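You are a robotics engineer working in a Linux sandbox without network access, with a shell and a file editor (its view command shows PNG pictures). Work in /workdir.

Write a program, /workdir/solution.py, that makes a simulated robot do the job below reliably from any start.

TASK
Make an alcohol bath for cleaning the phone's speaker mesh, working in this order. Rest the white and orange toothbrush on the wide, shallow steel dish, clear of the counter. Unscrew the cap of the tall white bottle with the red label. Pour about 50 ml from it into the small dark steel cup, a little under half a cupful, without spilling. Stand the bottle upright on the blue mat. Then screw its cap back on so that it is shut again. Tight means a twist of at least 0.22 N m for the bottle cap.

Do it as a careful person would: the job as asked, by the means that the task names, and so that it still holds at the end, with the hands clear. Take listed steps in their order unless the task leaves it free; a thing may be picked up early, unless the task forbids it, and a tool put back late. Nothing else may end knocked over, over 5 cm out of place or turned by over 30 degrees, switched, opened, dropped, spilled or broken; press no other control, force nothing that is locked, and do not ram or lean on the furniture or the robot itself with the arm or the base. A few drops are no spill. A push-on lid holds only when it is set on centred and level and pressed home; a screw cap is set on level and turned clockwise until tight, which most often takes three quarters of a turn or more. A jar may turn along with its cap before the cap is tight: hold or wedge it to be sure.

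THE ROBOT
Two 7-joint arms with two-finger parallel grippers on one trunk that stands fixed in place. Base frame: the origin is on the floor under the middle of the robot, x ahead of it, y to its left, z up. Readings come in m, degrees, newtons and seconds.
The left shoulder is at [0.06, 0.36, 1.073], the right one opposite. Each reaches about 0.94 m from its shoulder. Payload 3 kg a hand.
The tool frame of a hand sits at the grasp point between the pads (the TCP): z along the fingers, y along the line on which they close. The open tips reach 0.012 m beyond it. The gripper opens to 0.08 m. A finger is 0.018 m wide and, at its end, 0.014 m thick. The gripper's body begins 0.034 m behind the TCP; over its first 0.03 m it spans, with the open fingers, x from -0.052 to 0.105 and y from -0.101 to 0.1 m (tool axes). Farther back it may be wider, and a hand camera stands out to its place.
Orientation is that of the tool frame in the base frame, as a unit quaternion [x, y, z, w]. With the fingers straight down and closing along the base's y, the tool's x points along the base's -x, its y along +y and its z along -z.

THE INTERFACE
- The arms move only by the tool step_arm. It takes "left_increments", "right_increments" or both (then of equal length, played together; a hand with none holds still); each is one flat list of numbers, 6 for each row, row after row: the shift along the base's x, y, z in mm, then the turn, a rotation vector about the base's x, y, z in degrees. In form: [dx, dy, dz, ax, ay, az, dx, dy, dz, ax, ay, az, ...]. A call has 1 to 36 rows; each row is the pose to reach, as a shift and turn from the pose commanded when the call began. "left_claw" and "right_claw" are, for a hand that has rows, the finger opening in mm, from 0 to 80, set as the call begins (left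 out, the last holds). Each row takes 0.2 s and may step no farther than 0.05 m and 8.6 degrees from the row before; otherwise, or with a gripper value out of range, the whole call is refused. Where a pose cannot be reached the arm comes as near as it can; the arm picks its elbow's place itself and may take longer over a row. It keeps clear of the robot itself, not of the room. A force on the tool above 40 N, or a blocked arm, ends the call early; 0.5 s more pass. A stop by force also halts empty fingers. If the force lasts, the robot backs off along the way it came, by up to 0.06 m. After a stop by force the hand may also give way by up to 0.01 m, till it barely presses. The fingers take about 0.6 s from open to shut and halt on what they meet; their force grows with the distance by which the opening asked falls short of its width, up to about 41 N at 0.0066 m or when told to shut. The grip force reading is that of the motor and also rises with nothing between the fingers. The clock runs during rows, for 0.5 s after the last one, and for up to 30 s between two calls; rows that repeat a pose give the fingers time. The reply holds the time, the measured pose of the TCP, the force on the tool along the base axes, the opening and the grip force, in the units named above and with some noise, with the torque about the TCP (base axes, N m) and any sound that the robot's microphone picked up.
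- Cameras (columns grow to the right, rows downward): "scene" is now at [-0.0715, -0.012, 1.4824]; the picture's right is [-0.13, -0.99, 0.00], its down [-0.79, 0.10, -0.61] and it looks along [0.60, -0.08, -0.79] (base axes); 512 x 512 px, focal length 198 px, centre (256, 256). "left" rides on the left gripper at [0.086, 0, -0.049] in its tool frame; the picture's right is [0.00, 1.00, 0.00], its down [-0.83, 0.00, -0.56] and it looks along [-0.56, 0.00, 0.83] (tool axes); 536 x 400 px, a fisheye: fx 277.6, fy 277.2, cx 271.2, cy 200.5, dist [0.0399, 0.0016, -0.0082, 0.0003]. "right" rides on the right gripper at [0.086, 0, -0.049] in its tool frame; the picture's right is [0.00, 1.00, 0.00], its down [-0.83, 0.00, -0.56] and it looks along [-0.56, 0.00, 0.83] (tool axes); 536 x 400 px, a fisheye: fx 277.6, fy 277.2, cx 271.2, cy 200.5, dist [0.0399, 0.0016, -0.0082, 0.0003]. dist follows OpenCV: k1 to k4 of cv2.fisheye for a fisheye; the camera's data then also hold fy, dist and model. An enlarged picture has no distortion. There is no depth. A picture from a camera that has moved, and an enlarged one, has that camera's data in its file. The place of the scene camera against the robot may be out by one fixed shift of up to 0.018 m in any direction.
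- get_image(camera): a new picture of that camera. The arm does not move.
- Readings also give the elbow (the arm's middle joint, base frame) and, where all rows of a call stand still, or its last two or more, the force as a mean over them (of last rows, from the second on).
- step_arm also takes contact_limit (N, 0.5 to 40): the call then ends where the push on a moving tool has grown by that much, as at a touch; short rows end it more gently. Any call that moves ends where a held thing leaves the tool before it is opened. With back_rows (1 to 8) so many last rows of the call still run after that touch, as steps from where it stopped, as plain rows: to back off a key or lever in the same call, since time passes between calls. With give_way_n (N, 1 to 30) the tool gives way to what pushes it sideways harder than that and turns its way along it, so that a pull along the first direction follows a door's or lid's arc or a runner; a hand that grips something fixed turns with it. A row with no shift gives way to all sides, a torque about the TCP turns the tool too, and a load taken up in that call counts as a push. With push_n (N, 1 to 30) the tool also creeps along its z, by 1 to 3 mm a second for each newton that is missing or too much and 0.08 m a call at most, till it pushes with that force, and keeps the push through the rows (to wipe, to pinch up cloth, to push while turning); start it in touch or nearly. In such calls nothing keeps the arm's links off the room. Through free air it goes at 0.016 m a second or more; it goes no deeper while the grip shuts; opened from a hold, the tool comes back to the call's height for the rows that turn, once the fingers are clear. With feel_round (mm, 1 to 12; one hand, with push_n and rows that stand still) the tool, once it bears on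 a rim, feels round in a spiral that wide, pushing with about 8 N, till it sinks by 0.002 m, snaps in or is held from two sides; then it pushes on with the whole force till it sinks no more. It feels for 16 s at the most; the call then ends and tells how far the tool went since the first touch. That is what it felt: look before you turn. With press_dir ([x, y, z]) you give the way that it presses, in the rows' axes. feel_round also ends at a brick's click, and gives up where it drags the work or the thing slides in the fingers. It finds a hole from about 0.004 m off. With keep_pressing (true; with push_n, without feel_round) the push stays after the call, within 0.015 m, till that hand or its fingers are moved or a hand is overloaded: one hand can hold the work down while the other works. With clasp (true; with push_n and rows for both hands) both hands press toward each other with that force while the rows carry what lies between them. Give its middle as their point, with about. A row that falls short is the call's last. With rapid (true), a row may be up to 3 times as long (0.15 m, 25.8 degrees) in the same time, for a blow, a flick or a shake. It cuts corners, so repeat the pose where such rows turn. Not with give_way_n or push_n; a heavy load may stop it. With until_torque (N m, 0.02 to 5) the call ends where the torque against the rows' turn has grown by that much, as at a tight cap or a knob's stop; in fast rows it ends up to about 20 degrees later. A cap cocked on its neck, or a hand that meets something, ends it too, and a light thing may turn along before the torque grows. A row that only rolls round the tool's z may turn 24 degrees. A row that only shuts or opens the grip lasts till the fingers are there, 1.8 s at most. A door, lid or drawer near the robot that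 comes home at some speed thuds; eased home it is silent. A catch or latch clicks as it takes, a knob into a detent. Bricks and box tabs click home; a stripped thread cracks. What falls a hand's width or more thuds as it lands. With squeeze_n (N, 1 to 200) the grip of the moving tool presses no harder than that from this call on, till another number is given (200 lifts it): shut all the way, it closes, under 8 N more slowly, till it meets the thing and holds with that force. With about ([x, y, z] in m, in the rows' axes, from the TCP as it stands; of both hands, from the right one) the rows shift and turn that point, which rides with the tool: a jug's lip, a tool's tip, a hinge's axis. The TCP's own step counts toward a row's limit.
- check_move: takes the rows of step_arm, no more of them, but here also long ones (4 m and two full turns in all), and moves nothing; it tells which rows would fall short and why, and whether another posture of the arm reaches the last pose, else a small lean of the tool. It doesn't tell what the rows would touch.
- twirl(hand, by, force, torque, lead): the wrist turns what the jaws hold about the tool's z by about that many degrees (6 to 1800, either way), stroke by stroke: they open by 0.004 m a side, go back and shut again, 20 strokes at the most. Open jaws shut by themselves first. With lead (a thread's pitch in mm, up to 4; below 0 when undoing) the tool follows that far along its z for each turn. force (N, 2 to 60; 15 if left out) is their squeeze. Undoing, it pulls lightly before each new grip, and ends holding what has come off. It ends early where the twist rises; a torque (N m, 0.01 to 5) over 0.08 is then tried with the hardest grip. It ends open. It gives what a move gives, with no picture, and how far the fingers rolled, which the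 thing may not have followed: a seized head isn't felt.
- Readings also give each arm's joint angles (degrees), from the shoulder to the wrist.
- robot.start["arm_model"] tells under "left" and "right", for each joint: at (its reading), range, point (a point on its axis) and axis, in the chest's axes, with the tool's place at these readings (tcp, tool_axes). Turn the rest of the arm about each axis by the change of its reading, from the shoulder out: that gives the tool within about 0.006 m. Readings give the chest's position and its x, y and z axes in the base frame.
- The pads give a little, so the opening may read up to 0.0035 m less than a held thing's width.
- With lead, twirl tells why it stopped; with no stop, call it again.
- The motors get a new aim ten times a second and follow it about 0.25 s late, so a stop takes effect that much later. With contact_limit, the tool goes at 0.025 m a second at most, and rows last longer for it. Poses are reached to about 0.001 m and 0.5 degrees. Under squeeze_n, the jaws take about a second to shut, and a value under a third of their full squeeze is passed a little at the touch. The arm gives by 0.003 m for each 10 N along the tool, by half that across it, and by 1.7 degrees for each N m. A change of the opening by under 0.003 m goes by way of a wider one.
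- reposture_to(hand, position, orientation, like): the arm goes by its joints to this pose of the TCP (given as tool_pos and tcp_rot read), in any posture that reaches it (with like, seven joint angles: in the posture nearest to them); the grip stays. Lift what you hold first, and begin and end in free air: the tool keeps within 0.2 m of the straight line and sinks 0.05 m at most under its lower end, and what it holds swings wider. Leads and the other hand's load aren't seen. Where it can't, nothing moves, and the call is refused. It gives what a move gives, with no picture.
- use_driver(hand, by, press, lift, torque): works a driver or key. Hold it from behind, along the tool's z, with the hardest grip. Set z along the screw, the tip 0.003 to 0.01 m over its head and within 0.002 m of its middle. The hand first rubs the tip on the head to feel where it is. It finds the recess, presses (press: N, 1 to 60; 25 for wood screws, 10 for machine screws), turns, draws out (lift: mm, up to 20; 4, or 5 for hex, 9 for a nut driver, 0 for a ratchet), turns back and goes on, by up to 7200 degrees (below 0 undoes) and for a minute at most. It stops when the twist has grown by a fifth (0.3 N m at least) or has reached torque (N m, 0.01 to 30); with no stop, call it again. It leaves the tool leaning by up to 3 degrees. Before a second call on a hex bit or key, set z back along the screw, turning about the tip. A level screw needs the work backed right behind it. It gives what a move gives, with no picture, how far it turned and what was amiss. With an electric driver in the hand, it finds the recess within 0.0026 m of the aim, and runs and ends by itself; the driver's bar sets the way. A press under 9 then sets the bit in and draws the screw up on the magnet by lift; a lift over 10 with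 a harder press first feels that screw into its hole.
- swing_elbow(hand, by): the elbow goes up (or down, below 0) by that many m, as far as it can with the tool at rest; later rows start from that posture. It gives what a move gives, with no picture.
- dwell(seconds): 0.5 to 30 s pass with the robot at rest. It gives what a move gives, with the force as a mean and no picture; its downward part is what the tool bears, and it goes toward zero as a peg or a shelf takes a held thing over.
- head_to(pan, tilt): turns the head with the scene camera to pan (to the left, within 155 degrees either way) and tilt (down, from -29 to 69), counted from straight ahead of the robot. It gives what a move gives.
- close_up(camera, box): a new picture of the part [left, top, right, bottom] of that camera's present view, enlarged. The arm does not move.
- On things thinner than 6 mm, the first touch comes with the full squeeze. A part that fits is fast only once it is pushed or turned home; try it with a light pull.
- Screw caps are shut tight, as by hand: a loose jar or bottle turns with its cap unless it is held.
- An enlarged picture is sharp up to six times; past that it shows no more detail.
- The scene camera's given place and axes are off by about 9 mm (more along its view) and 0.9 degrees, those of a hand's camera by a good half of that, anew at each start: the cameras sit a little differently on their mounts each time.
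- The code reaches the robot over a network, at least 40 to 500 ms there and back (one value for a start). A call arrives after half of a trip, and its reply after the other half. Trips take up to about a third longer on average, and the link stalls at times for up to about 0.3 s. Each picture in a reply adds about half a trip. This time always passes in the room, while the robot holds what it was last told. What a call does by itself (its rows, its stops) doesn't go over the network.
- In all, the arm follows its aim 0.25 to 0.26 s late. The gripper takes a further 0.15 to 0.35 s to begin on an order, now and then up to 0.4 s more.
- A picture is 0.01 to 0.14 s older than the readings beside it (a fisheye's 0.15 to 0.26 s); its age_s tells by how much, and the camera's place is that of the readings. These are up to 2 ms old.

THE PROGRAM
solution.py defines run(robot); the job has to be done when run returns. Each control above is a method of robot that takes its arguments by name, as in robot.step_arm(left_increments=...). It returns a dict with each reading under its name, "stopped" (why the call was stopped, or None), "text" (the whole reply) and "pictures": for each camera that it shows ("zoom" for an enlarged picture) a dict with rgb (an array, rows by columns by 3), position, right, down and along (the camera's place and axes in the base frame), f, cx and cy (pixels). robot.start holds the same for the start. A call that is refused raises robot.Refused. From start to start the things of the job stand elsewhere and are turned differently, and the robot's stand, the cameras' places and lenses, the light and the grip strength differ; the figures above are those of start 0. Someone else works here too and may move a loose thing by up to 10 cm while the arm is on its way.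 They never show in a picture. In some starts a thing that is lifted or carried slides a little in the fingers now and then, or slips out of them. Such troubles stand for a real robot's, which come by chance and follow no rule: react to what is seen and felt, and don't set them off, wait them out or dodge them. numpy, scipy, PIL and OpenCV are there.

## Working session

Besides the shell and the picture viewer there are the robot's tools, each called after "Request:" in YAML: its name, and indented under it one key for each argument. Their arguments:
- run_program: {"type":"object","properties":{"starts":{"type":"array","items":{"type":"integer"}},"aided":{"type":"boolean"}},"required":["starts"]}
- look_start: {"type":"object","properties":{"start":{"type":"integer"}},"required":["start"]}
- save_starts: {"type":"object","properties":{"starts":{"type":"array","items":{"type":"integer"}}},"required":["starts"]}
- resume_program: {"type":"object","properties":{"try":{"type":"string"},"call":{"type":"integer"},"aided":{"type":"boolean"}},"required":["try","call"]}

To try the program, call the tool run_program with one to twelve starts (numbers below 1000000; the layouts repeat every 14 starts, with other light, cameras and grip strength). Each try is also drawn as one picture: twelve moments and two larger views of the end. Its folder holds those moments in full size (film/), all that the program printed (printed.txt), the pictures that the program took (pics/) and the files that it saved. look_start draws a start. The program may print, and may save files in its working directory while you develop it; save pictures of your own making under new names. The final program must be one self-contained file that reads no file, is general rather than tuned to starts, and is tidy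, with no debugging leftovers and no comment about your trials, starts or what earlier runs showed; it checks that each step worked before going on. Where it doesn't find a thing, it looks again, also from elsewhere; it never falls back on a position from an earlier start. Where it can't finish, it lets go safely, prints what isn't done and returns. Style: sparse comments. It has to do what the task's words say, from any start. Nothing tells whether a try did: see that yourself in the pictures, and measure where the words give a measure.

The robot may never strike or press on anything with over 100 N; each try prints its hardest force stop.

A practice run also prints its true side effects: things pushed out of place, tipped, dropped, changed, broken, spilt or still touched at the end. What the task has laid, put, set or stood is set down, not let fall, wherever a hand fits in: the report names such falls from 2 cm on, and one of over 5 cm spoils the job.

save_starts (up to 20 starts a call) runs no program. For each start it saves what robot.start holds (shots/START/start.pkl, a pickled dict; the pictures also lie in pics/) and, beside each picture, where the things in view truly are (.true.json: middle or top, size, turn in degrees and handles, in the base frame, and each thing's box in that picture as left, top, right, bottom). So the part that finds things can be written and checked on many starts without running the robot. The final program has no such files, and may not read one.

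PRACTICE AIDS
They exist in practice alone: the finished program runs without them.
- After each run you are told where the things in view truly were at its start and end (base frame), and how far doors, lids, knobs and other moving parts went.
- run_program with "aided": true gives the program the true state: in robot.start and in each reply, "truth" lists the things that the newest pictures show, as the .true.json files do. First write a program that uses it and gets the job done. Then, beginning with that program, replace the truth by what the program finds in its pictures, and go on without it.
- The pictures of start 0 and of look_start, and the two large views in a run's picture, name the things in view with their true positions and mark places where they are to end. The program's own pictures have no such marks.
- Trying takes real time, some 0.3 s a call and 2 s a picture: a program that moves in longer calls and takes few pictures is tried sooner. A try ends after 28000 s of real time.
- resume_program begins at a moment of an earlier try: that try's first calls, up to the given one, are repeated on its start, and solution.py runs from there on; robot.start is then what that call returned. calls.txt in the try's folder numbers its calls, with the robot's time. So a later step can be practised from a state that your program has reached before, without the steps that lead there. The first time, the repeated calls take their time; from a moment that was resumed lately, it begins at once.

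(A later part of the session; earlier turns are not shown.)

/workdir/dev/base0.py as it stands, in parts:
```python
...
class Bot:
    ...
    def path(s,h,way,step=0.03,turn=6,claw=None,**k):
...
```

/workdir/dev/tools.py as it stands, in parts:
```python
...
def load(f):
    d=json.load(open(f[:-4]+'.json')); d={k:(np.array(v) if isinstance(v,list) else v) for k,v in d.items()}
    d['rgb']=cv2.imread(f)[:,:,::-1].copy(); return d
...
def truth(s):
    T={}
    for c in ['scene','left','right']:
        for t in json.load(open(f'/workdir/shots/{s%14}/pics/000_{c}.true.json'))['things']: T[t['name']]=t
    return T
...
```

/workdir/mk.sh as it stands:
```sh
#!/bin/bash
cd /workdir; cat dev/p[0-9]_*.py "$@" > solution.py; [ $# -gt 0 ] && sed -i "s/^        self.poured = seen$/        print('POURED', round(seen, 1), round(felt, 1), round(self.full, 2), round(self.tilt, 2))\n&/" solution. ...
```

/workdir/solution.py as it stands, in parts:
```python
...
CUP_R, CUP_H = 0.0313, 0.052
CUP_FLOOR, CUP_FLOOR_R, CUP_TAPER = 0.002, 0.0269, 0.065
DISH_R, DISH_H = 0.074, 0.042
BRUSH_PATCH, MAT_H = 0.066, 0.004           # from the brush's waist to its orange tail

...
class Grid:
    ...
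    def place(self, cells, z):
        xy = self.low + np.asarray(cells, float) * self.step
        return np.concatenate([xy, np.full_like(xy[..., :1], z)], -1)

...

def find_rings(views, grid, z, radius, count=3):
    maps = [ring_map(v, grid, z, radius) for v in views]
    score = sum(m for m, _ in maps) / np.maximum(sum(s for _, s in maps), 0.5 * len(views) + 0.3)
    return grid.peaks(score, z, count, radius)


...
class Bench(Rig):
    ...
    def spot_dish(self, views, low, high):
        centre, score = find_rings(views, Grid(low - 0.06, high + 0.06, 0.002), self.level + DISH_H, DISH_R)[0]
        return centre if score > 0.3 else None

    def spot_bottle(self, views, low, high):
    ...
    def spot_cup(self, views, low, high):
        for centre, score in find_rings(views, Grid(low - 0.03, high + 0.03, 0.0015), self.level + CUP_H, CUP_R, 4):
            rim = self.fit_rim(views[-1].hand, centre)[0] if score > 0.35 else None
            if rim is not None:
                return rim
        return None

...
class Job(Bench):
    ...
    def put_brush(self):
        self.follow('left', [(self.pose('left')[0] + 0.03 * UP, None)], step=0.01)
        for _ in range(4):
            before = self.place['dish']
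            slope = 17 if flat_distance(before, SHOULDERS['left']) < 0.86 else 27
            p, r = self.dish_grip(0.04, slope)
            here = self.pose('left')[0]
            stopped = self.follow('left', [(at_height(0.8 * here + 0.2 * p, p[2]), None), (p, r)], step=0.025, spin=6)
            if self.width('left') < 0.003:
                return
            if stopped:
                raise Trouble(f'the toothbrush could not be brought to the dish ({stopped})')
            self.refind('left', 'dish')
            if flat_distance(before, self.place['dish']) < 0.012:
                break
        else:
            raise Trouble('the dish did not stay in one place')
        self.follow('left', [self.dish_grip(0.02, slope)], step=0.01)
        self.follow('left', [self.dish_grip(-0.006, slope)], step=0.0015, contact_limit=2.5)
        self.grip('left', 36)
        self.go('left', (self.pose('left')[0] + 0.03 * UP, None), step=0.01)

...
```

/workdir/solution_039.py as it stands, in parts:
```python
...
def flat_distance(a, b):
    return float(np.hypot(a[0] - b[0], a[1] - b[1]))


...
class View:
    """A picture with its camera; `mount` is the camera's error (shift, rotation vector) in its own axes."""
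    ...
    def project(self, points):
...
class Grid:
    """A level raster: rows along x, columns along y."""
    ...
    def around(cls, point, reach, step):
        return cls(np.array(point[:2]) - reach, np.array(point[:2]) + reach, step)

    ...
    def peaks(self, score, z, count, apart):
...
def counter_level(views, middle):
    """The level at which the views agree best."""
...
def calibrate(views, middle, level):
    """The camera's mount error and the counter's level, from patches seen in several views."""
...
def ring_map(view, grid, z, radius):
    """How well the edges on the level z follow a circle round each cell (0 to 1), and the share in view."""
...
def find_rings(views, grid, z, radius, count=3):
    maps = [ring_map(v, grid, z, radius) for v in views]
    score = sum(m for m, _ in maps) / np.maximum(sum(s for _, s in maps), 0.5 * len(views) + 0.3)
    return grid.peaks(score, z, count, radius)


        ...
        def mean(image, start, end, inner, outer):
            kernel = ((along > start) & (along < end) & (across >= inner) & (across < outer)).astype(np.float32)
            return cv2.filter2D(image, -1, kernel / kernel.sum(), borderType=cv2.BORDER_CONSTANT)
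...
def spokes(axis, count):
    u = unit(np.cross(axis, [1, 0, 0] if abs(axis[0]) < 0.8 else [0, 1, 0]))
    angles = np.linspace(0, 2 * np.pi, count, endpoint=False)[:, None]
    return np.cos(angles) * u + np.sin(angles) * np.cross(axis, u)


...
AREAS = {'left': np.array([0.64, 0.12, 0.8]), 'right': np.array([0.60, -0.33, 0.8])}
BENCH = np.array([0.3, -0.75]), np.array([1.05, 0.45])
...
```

```bash
cd /workdir && cat dev/tools.py | head -70; cat > dev/t19.py <<'E'
import sys,json,glob,cv2,numpy as np
sys.path.insert(0,'/workdir')
import solution_039 as S
def pic(f):
    d=json.load(open(f[:-4]+'.json')); d={k:(np.array(v) if isinstance(v,list) else v) for k,v in d.items()}
    d['rgb']=cv2.imread(f)[...,::-1]; return d
d='runs/040_start531/pics/'
vs=[S.View(pic(d+f'{n:03d}_left.png'),'left',np.zeros(6)) for n in (22,18,12,8,2,0)]
m,lv=S.calibrate(vs,S.AREAS['left'],S.counter_level(vs,S.AREAS['left'])); print(m,lv)
ims=[]
for n in (40,42,44,47):
    v=S.View(pic(d+f'{n:03d}_left.png'),'left',m)
    near=np.array([.75,.11]); 
    r=S.find_rings([v],S.Grid(near-.2,near+.2,.002),lv+S.DISH_H,S.DISH_R); print(n,v.eye.round(3),[(c.round(3),round(s,2)) for c,s in r])
    im=np.ascontiguousarray(v.rgb[...,::-1].astype(np.uint8))
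    for c,col in ((r[0][0],(0,0,255)),(np.array([.75,.11,.842]),(0,255,0))):
        for p in v.project(c+S.DISH_R*S.spokes(S.UP,40)): cv2.circle(im,tuple(int(x) for x in p),1,col,-1)
    ims.append(im)
cv2.imwrite('v/a.png',np.vstack([np.hstack(ims[:2]),np.hstack(ims[2:])]))
E
python3 dev/t19.py
```

```text
import json,glob,cv2,numpy as np,os,re,sys,time
np.set_printoptions(precision=4,suppress=True,linewidth=200)
def load(f):
    d=json.load(open(f[:-4]+'.json')); d={k:(np.array(v) if isinstance(v,list) else v) for k,v in d.items()}
    d['rgb']=cv2.imread(f)[:,:,::-1].copy(); return d
def pics(run,cam): return [load(f) for f in sorted(glob.glob(f'/workdir/runs/{run}/pics/*_{cam}.png'))]
def truth(s):
    T={}
    for c in ['scene','left','right']:
        for t in json.load(open(f'/workdir/shots/{s%14}/pics/000_{c}.true.json'))['things']: T[t['name']]=t
    return T
def lib(*parts):
    g={}
    exec(compile(''.join(open(f).read() for f in sorted(glob.glob('/workdir/dev/p[0-9]_*.py')) if not parts or os.path.basename(f)[:2] in parts),'sol','exec'),g); return g
[-3.27145140e-03 -4.19376840e-03  1.35653103e-02 -1.63187437e-03
  1.42760472e-05 -6.23860657e-04] 0.8004603849755344
40 [0.829 0.086 0.96 ] [(array([0.738, 0.108, 0.842]), 0.46), (array([0.84 , 0.008, 0.842]), 0.23), (array([0.81 , 0.158, 0.842]), 0.22)]
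42 [0.816 0.082 0.959] [(array([0.75 , 0.108, 0.842]), 0.44), (array([0.884, 0.174, 0.842]), 0.24), (array([0.826, 0.004, 0.842]), 0.23)]
44 [0.829 0.082 0.959] [(array([0.738, 0.108, 0.842]), 0.45), (array([0.84 , 0.006, 0.842]), 0.24), (array([0.814, 0.188, 0.842]), 0.21)]
47 [0.817 0.083 0.959] [(array([0.75 , 0.11 , 0.842]), 0.47), (array([0.824, 0.004, 0.842]), 0.24), (array([0.818, 0.228, 0.842]), 0.23)]
```

View /workdir/v/a.png

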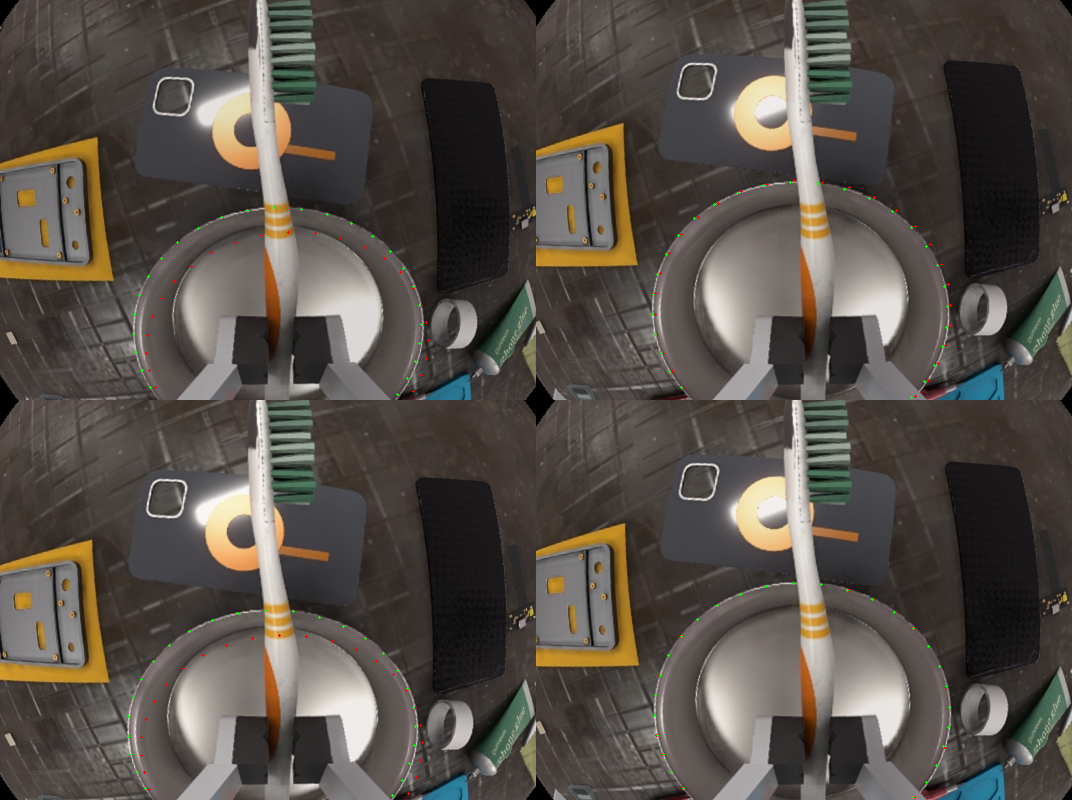

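```bash
cd /workdir && nproc; cat > dev/t20.py <<'E'
import sys,pickle
sys.path.insert(0,'/workdir'); sys.path.insert(0,'/workdir/dev')
from tools import *
import solution_039 as S
from multiprocessing import Pool
def one(d):
    cv2.setNumThreads(1)
    s=int(d.split('start')[-1])
    fs=sorted(glob.glob(d+'/pics/*_left.png')); z=sorted(glob.glob(d+'/pics/*_zoom.png'))
    if not z: return None
    n0=os.path.basename(z[0])[:3]
    out={'run':d,'start':s}
    for hand in ('left','right'):
        f=[x for x in sorted(glob.glob(d+f'/pics/*_{hand}.png')) if os.path.basename(x)[:3]<n0]
        ps=[load(x) for x in f]
        keep=[i for i in range(len(ps)) if i==len(ps)-1 or np.linalg.norm(ps[i]['position']-ps[i+1]['position'])>0.01]
        vs=[S.View(ps[i],hand,np.zeros(6)) for i in keep[::-1]]
        if len(vs)<4: return None
        r=S.calibrate(vs,S.AREAS[hand],S.counter_level(vs,S.AREAS[hand]))
        if r is None: return None
        out[hand]=(r,[f[i] for i in keep[::-1]])
    out['after']=[x for x in fs if os.path.basename(x)[:3]>n0]
    return out
if __name__=='__main__':
    ds=[d for r in ('027','028','029','030','033','035','039','040') for d in sorted(glob.glob(f'/workdir/runs/{r}_*'))]
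    with Pool(4) as p: res=[r for r in p.map(one,ds) if r]
    pickle.dump(res,open('/workdir/v/cal.pkl','wb')); print(len(ds),len(res))
E
time python3 dev/t20.py
cat > dev/t21.py <<'E'
import sys,pickle
sys.path.insert(0,'/workdir'); sys.path.insert(0,'/workdir/dev')
from tools import *
import solution_039 as S
res=pickle.load(open('/workdir/v/cal.pkl','rb'))
acc={}
for o in res[-6:]:
    T=truth(o['start']); c=np.array(T['steel parts dish']['middle'])
    (m,lv),fs=o['left']
    vs=[S.View(load(f),'left',m) for f in fs+o['after'][2:6]]
    g=S.Grid.around(c,0.1,0.002)
    for z in (0.002,0.005,0.008,0.042):
        for r in np.arange(0.058,0.078,0.002):
            acc.setdefault(z,{}).setdefault(round(r,3),[]).append(np.mean([S.ring_map(v,g,lv+z,r)[0][50,50] for v in vs]))
for z in acc: print(z,{float(r):round(float(np.mean(x)),2) for r,x in acc[z].items()})
E
python3 dev/t21.py
```

```text
2
96 48
real	1m3.869s
user	1m59.990s
sys	0m6.045s
Traceback (most recent call last):
  File "/workdir/dev/t21.py", line 8, in <module>
    T=truth(o['start']); c=np.array(T['steel parts dish']['middle'])
                                    ~~~~~~~~~~~~~~~~~~~~~^^^^^^^^^^
KeyError: 'middle'
```

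```bash
cd /workdir && python3 -c "
import sys; sys.path.insert(0,'dev')
from tools import *
print(truth(3)['steel parts dish'])
import pickle; print([o['run'][-12:] for o in pickle.load(open('v/cal.pkl','rb'))])"; ls runs | cut -c1-3 | uniq -c | tr '\n' ' '
```

```text
{'name': 'steel parts dish', 'centre': [0.85, 0.06, 0.821], 'size': [0.15, 0.146, 0.042], 'yaw': -90.0, 'tilt': 0, 'foot_top_z': [0.8, 0.842], 'box': [407, 267, 465, 315]}
['033_start307', '033_start406', '033_start407', '033_start408', '033_start409', '033_start410', '033_start411', '033_start414', '033_start415', '033_start416', '033_start417', '033_start418', '035_start406', '035_start410', '035_start416', '035_start421', '035_start422', '035_start423', '035_start425', '035_start426', '035_start427', '035_start428', '035_start431', '035_start432', '039_start504', '039_start505', '039_start506', '039_start507', '039_start508', '039_start509', '039_start510', '039_start511', '039_start512', '039_start513', '039_start514', '039_start515', '040_start516', '040_start517', '040_start518', '040_start519', '040_start520', '040_start521', '040_start522', '040_start523', '040_start524', '040_start525', '040_start530', '040_start531']
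      1 002       1 003       1 004       1 005       4 006       1 007       1 008       1 009       1 010       1 011       1 012       1 013       4 014       1 015       5 016       6 017       8 018       8 019       4 020       1 021       1 022       1 023       1 024       3 025       4 026      12 027      12 028      12 029      12 030       1 031       1 032      12 033       1 034      12 035       1 036       1 037       1 038      12 039      12 040 
```

```bash
cd /workdir && sed -i "s/\['middle'\]/['centre']/" dev/t21.py && python3 dev/t21.py
```

```text
0.002 {0.058: 0.44, 0.06: 0.51, 0.062: 0.57, 0.064: 0.6, 0.066: 0.6, 0.068: 0.59, 0.07: 0.57, 0.072: 0.55, 0.074: 0.53, 0.076: 0.51}
0.005 {0.058: 0.46, 0.06: 0.55, 0.062: 0.61, 0.064: 0.64, 0.066: 0.63, 0.068: 0.6, 0.07: 0.57, 0.072: 0.54, 0.074: 0.52, 0.076: 0.5}
0.008 {0.058: 0.49, 0.06: 0.59, 0.062: 0.65, 0.064: 0.67, 0.066: 0.64, 0.068: 0.6, 0.07: 0.56, 0.072: 0.54, 0.074: 0.52, 0.076: 0.5}
0.042 {0.058: 0.3, 0.06: 0.34, 0.062: 0.39, 0.064: 0.45, 0.066: 0.49, 0.068: 0.51, 0.07: 0.53, 0.072: 0.59, 0.074: 0.65, 0.076: 0.64}
```

```bash
cd /workdir && cat > dev/t22.py <<'E'
import sys,pickle
sys.path.insert(0,'/workdir'); sys.path.insert(0,'/workdir/dev')
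from tools import *
import solution_039 as S
res=pickle.load(open('/workdir/v/cal.pkl','rb'))
def sc(views,g,z,r):
    maps=[S.ring_map(v,g,z,r) for v in views]
    return sum(m for m,_ in maps)/np.maximum(sum(s for _,s in maps),0.5*len(views)+0.3)
V={'rim':[(.042,.074)],'a':[(.042,.074),(.008,.064)],'b':[(.042,.074),(.004,.064)],'c':[(.042,.074),(.004,.066)],'d':[(.042,.074),(.008,.062)]}
out={}
for o in res:
    c=np.array(truth(o['start'])['steel parts dish']['centre'])
    (m,lv),fs=o['left']; (m2,_),fs2=o['right']
    sv=[S.View(load(f),'left',m) for f in fs]+[S.View(load(f),'right',m2) for f in fs2]
    af=[S.View(load(f),'left',m) for f in o['after'][:12]]
    af=[a for a,b in zip(af,af[1:]+[None]) if b is None or np.linalg.norm(a.eye-b.eye)>0.005]
    near=[i for i,v in enumerate(af) if S.flat_distance(v.eye,c)<0.1 and v.eye[2]<1.0]
    sets=[('survey',sv,S.Grid(S.BENCH[0]-.06,S.BENCH[1]+.06,.002))]
    g=S.Grid.around(c+np.random.uniform(-.001,.001,3),.2,.002)
    sets+=[('near',[af[i]],g) for i in near]
    if near and len(af)>near[-1]+2: sets.append(('check',af[near[-1]+1:near[-1]+3],g))
    for kind,vs,g in sets:
        cache={}
        for k,rings in V.items():
            for x in rings:
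                if x not in cache: cache[x]=sc(vs,g,lv+x[0],x[1])
            p=g.peaks(np.mean([cache[x] for x in rings],0),lv,2,.074)
            out.setdefault((kind,k),[]).append((S.flat_distance(p[0][0],c)*1000,p[0][1],p[1][1]))
for k in sorted(out):
    a=np.array(out[k]); print(k,len(a),'err med/max',np.median(a[:,0]).round(1),a[:,0].max().round(1),'n>5',(a[:,0]>5).sum(),'score min',a[:,1].min().round(2),'2nd max',a[:,2].max().round(2))
E
time python3 dev/t22.py
```

```text
('check', 'a') 47 err med/max 1.4 2.9 n>5 0 score min 0.72 2nd max 0.33
('check', 'b') 47 err med/max 1.7 3.8 n>5 0 score min 0.69 2nd max 0.34
('check', 'c') 47 err med/max 1.5 2.7 n>5 0 score min 0.71 2nd max 0.35
('check', 'd') 47 err med/max 1.6 2.7 n>5 0 score min 0.67 2nd max 0.32
('check', 'rim') 47 err med/max 1.5 2.9 n>5 0 score min 0.66 2nd max 0.34
('near', 'a') 51 err med/max 2.3 4.7 n>5 0 score min 0.4 2nd max 0.28
('near', 'b') 51 err med/max 2.3 6.3 n>5 1 score min 0.42 2nd max 0.28
('near', 'c') 51 err med/max 2.1 3.5 n>5 0 score min 0.41 2nd max 0.27
('near', 'd') 51 err med/max 2.0 3.9 n>5 0 score min 0.42 2nd max 0.29
('near', 'rim') 51 err med/max 1.6 12.3 n>5 2 score min 0.44 2nd max 0.39
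('survey', 'a') 48 err med/max 0.0 2.8 n>5 0 score min 0.53 2nd max 0.22
('survey', 'b') 48 err med/max 2.0 4.5 n>5 0 score min 0.53 2nd max 0.22
('survey', 'c') 48 err med/max 2.0 4.5 n>5 0 score min 0.52 2nd max 0.22
('survey', 'd') 48 err med/max 0.0 2.8 n>5 0 score min 0.54 2nd max 0.23
('survey', 'rim') 48 err med/max 0.0 2.8 n>5 0 score min 0.6 2nd max 0.24
real	3m7.827s
user	3m8.040s
sys	0m3.487s
```

```bash
cd /workdir && python3 - <<'E'
import glob
def sub(old,new):
    n=0
    for f in sorted(glob.glob('dev/p[0-9]_*.py')):
        s=open(f).read(); c=s.count(old); n+=c
        if c: open(f,'w').write(s.replace(old,new))
    assert n==1,(n,old)
sub("DISH_R, DISH_H = 0.074, 0.042\n","DISH_R, DISH_H, DISH_FLOOR_R, DISH_FLOOR = 0.074, 0.042, 0.062, 0.008\n")
sub('''def find_rings(views, grid, z, radius, count=3):
    maps = [ring_map(v, grid, z, radius) for v in views]
    score = sum(m for m, _ in maps) / np.maximum(sum(s for _, s in maps), 0.5 * len(views) + 0.3)
    return grid.peaks(score, z, count, radius)
''','''def find_rings(views, grid, rings, count=1):
    """Places where rings (level, radius) lie one over the other: the first ring's middle, and the match."""
    def match(z, radius):
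        maps = [ring_map(v, grid, z, radius) for v in views]
        return sum(m for m, _ in maps) / np.maximum(sum(s for _, s in maps), 0.5 * len(views) + 0.3)
    return grid.peaks(np.mean([match(*ring) for ring in rings], 0), rings[0][0], count, rings[0][1])
''')
sub('''        centre, score = find_rings(views, Grid(low - 0.06, high + 0.06, 0.002), self.level + DISH_H, DISH_R)[0]
        return centre if score > 0.3 else None
''','''        rings = [(self.level + DISH_H, DISH_R), (self.level + DISH_FLOOR, DISH_FLOOR_R)]
        centre, score = find_rings(views, Grid(low - 0.06, high + 0.06, 0.002), rings)[0]
        return centre if score > 0.33 else None
''')
sub('''        for centre, score in find_rings(views, Grid(low - 0.03, high + 0.03, 0.0015), self.level + CUP_H, CUP_R, 4):
''','''        rings = [(self.level + CUP_H, CUP_R)]
        for centre, score in find_rings(views, Grid(low - 0.03, high + 0.03, 0.0015), rings, 4):
''')
sub("if flat_distance(before, self.place['dish']) < 0.012:","if flat_distance(before, self.place['dish']) < 0.02:")
E
./mk.sh; diff solution_039.py solution.py; cp solution.py solution_041.py
```

```text
1379 solution.py
23c23
< DISH_R, DISH_H = 0.074, 0.042
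---
> DISH_R, DISH_H, DISH_FLOOR_R, DISH_FLOOR = 0.074, 0.042, 0.062, 0.008
266,269c266,271
< def find_rings(views, grid, z, radius, count=3):
<     maps = [ring_map(v, grid, z, radius) for v in views]
<     score = sum(m for m, _ in maps) / np.maximum(sum(s for _, s in maps), 0.5 * len(views) + 0.3)
<     return grid.peaks(score, z, count, radius)
---
> def find_rings(views, grid, rings, count=1):
>     """Places where rings (level, radius) lie one over the other: the first ring's middle, and the match."""
>     def match(z, radius):
>         maps = [ring_map(v, grid, z, radius) for v in views]
>         return sum(m for m, _ in maps) / np.maximum(sum(s for _, s in maps), 0.5 * len(views) + 0.3)
>     return grid.peaks(np.mean([match(*ring) for ring in rings], 0), rings[0][0], count, rings[0][1])
743,744c745,747
<         centre, score = find_rings(views, Grid(low - 0.06, high + 0.06, 0.002), self.level + DISH_H, DISH_R)[0]
<         return centre if score > 0.3 else None
---
>         rings = [(self.level + DISH_H, DISH_R), (self.level + DISH_FLOOR, DISH_FLOOR_R)]
>         centre, score = find_rings(views, Grid(low - 0.06, high + 0.06, 0.002), rings)[0]
>         return centre if score > 0.33 else None
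758c761,762
<         for centre, score in find_rings(views, Grid(low - 0.03, high + 0.03, 0.0015), self.level + CUP_H, CUP_R, 4):
---
>         rings = [(self.level + CUP_H, CUP_R)]
>         for centre, score in find_rings(views, Grid(low - 0.03, high + 0.03, 0.0015), rings, 4):
862c866
<             if flat_distance(before, self.place['dish']) < 0.012:
---
>             if flat_distance(before, self.place['dish']) < 0.02:
```

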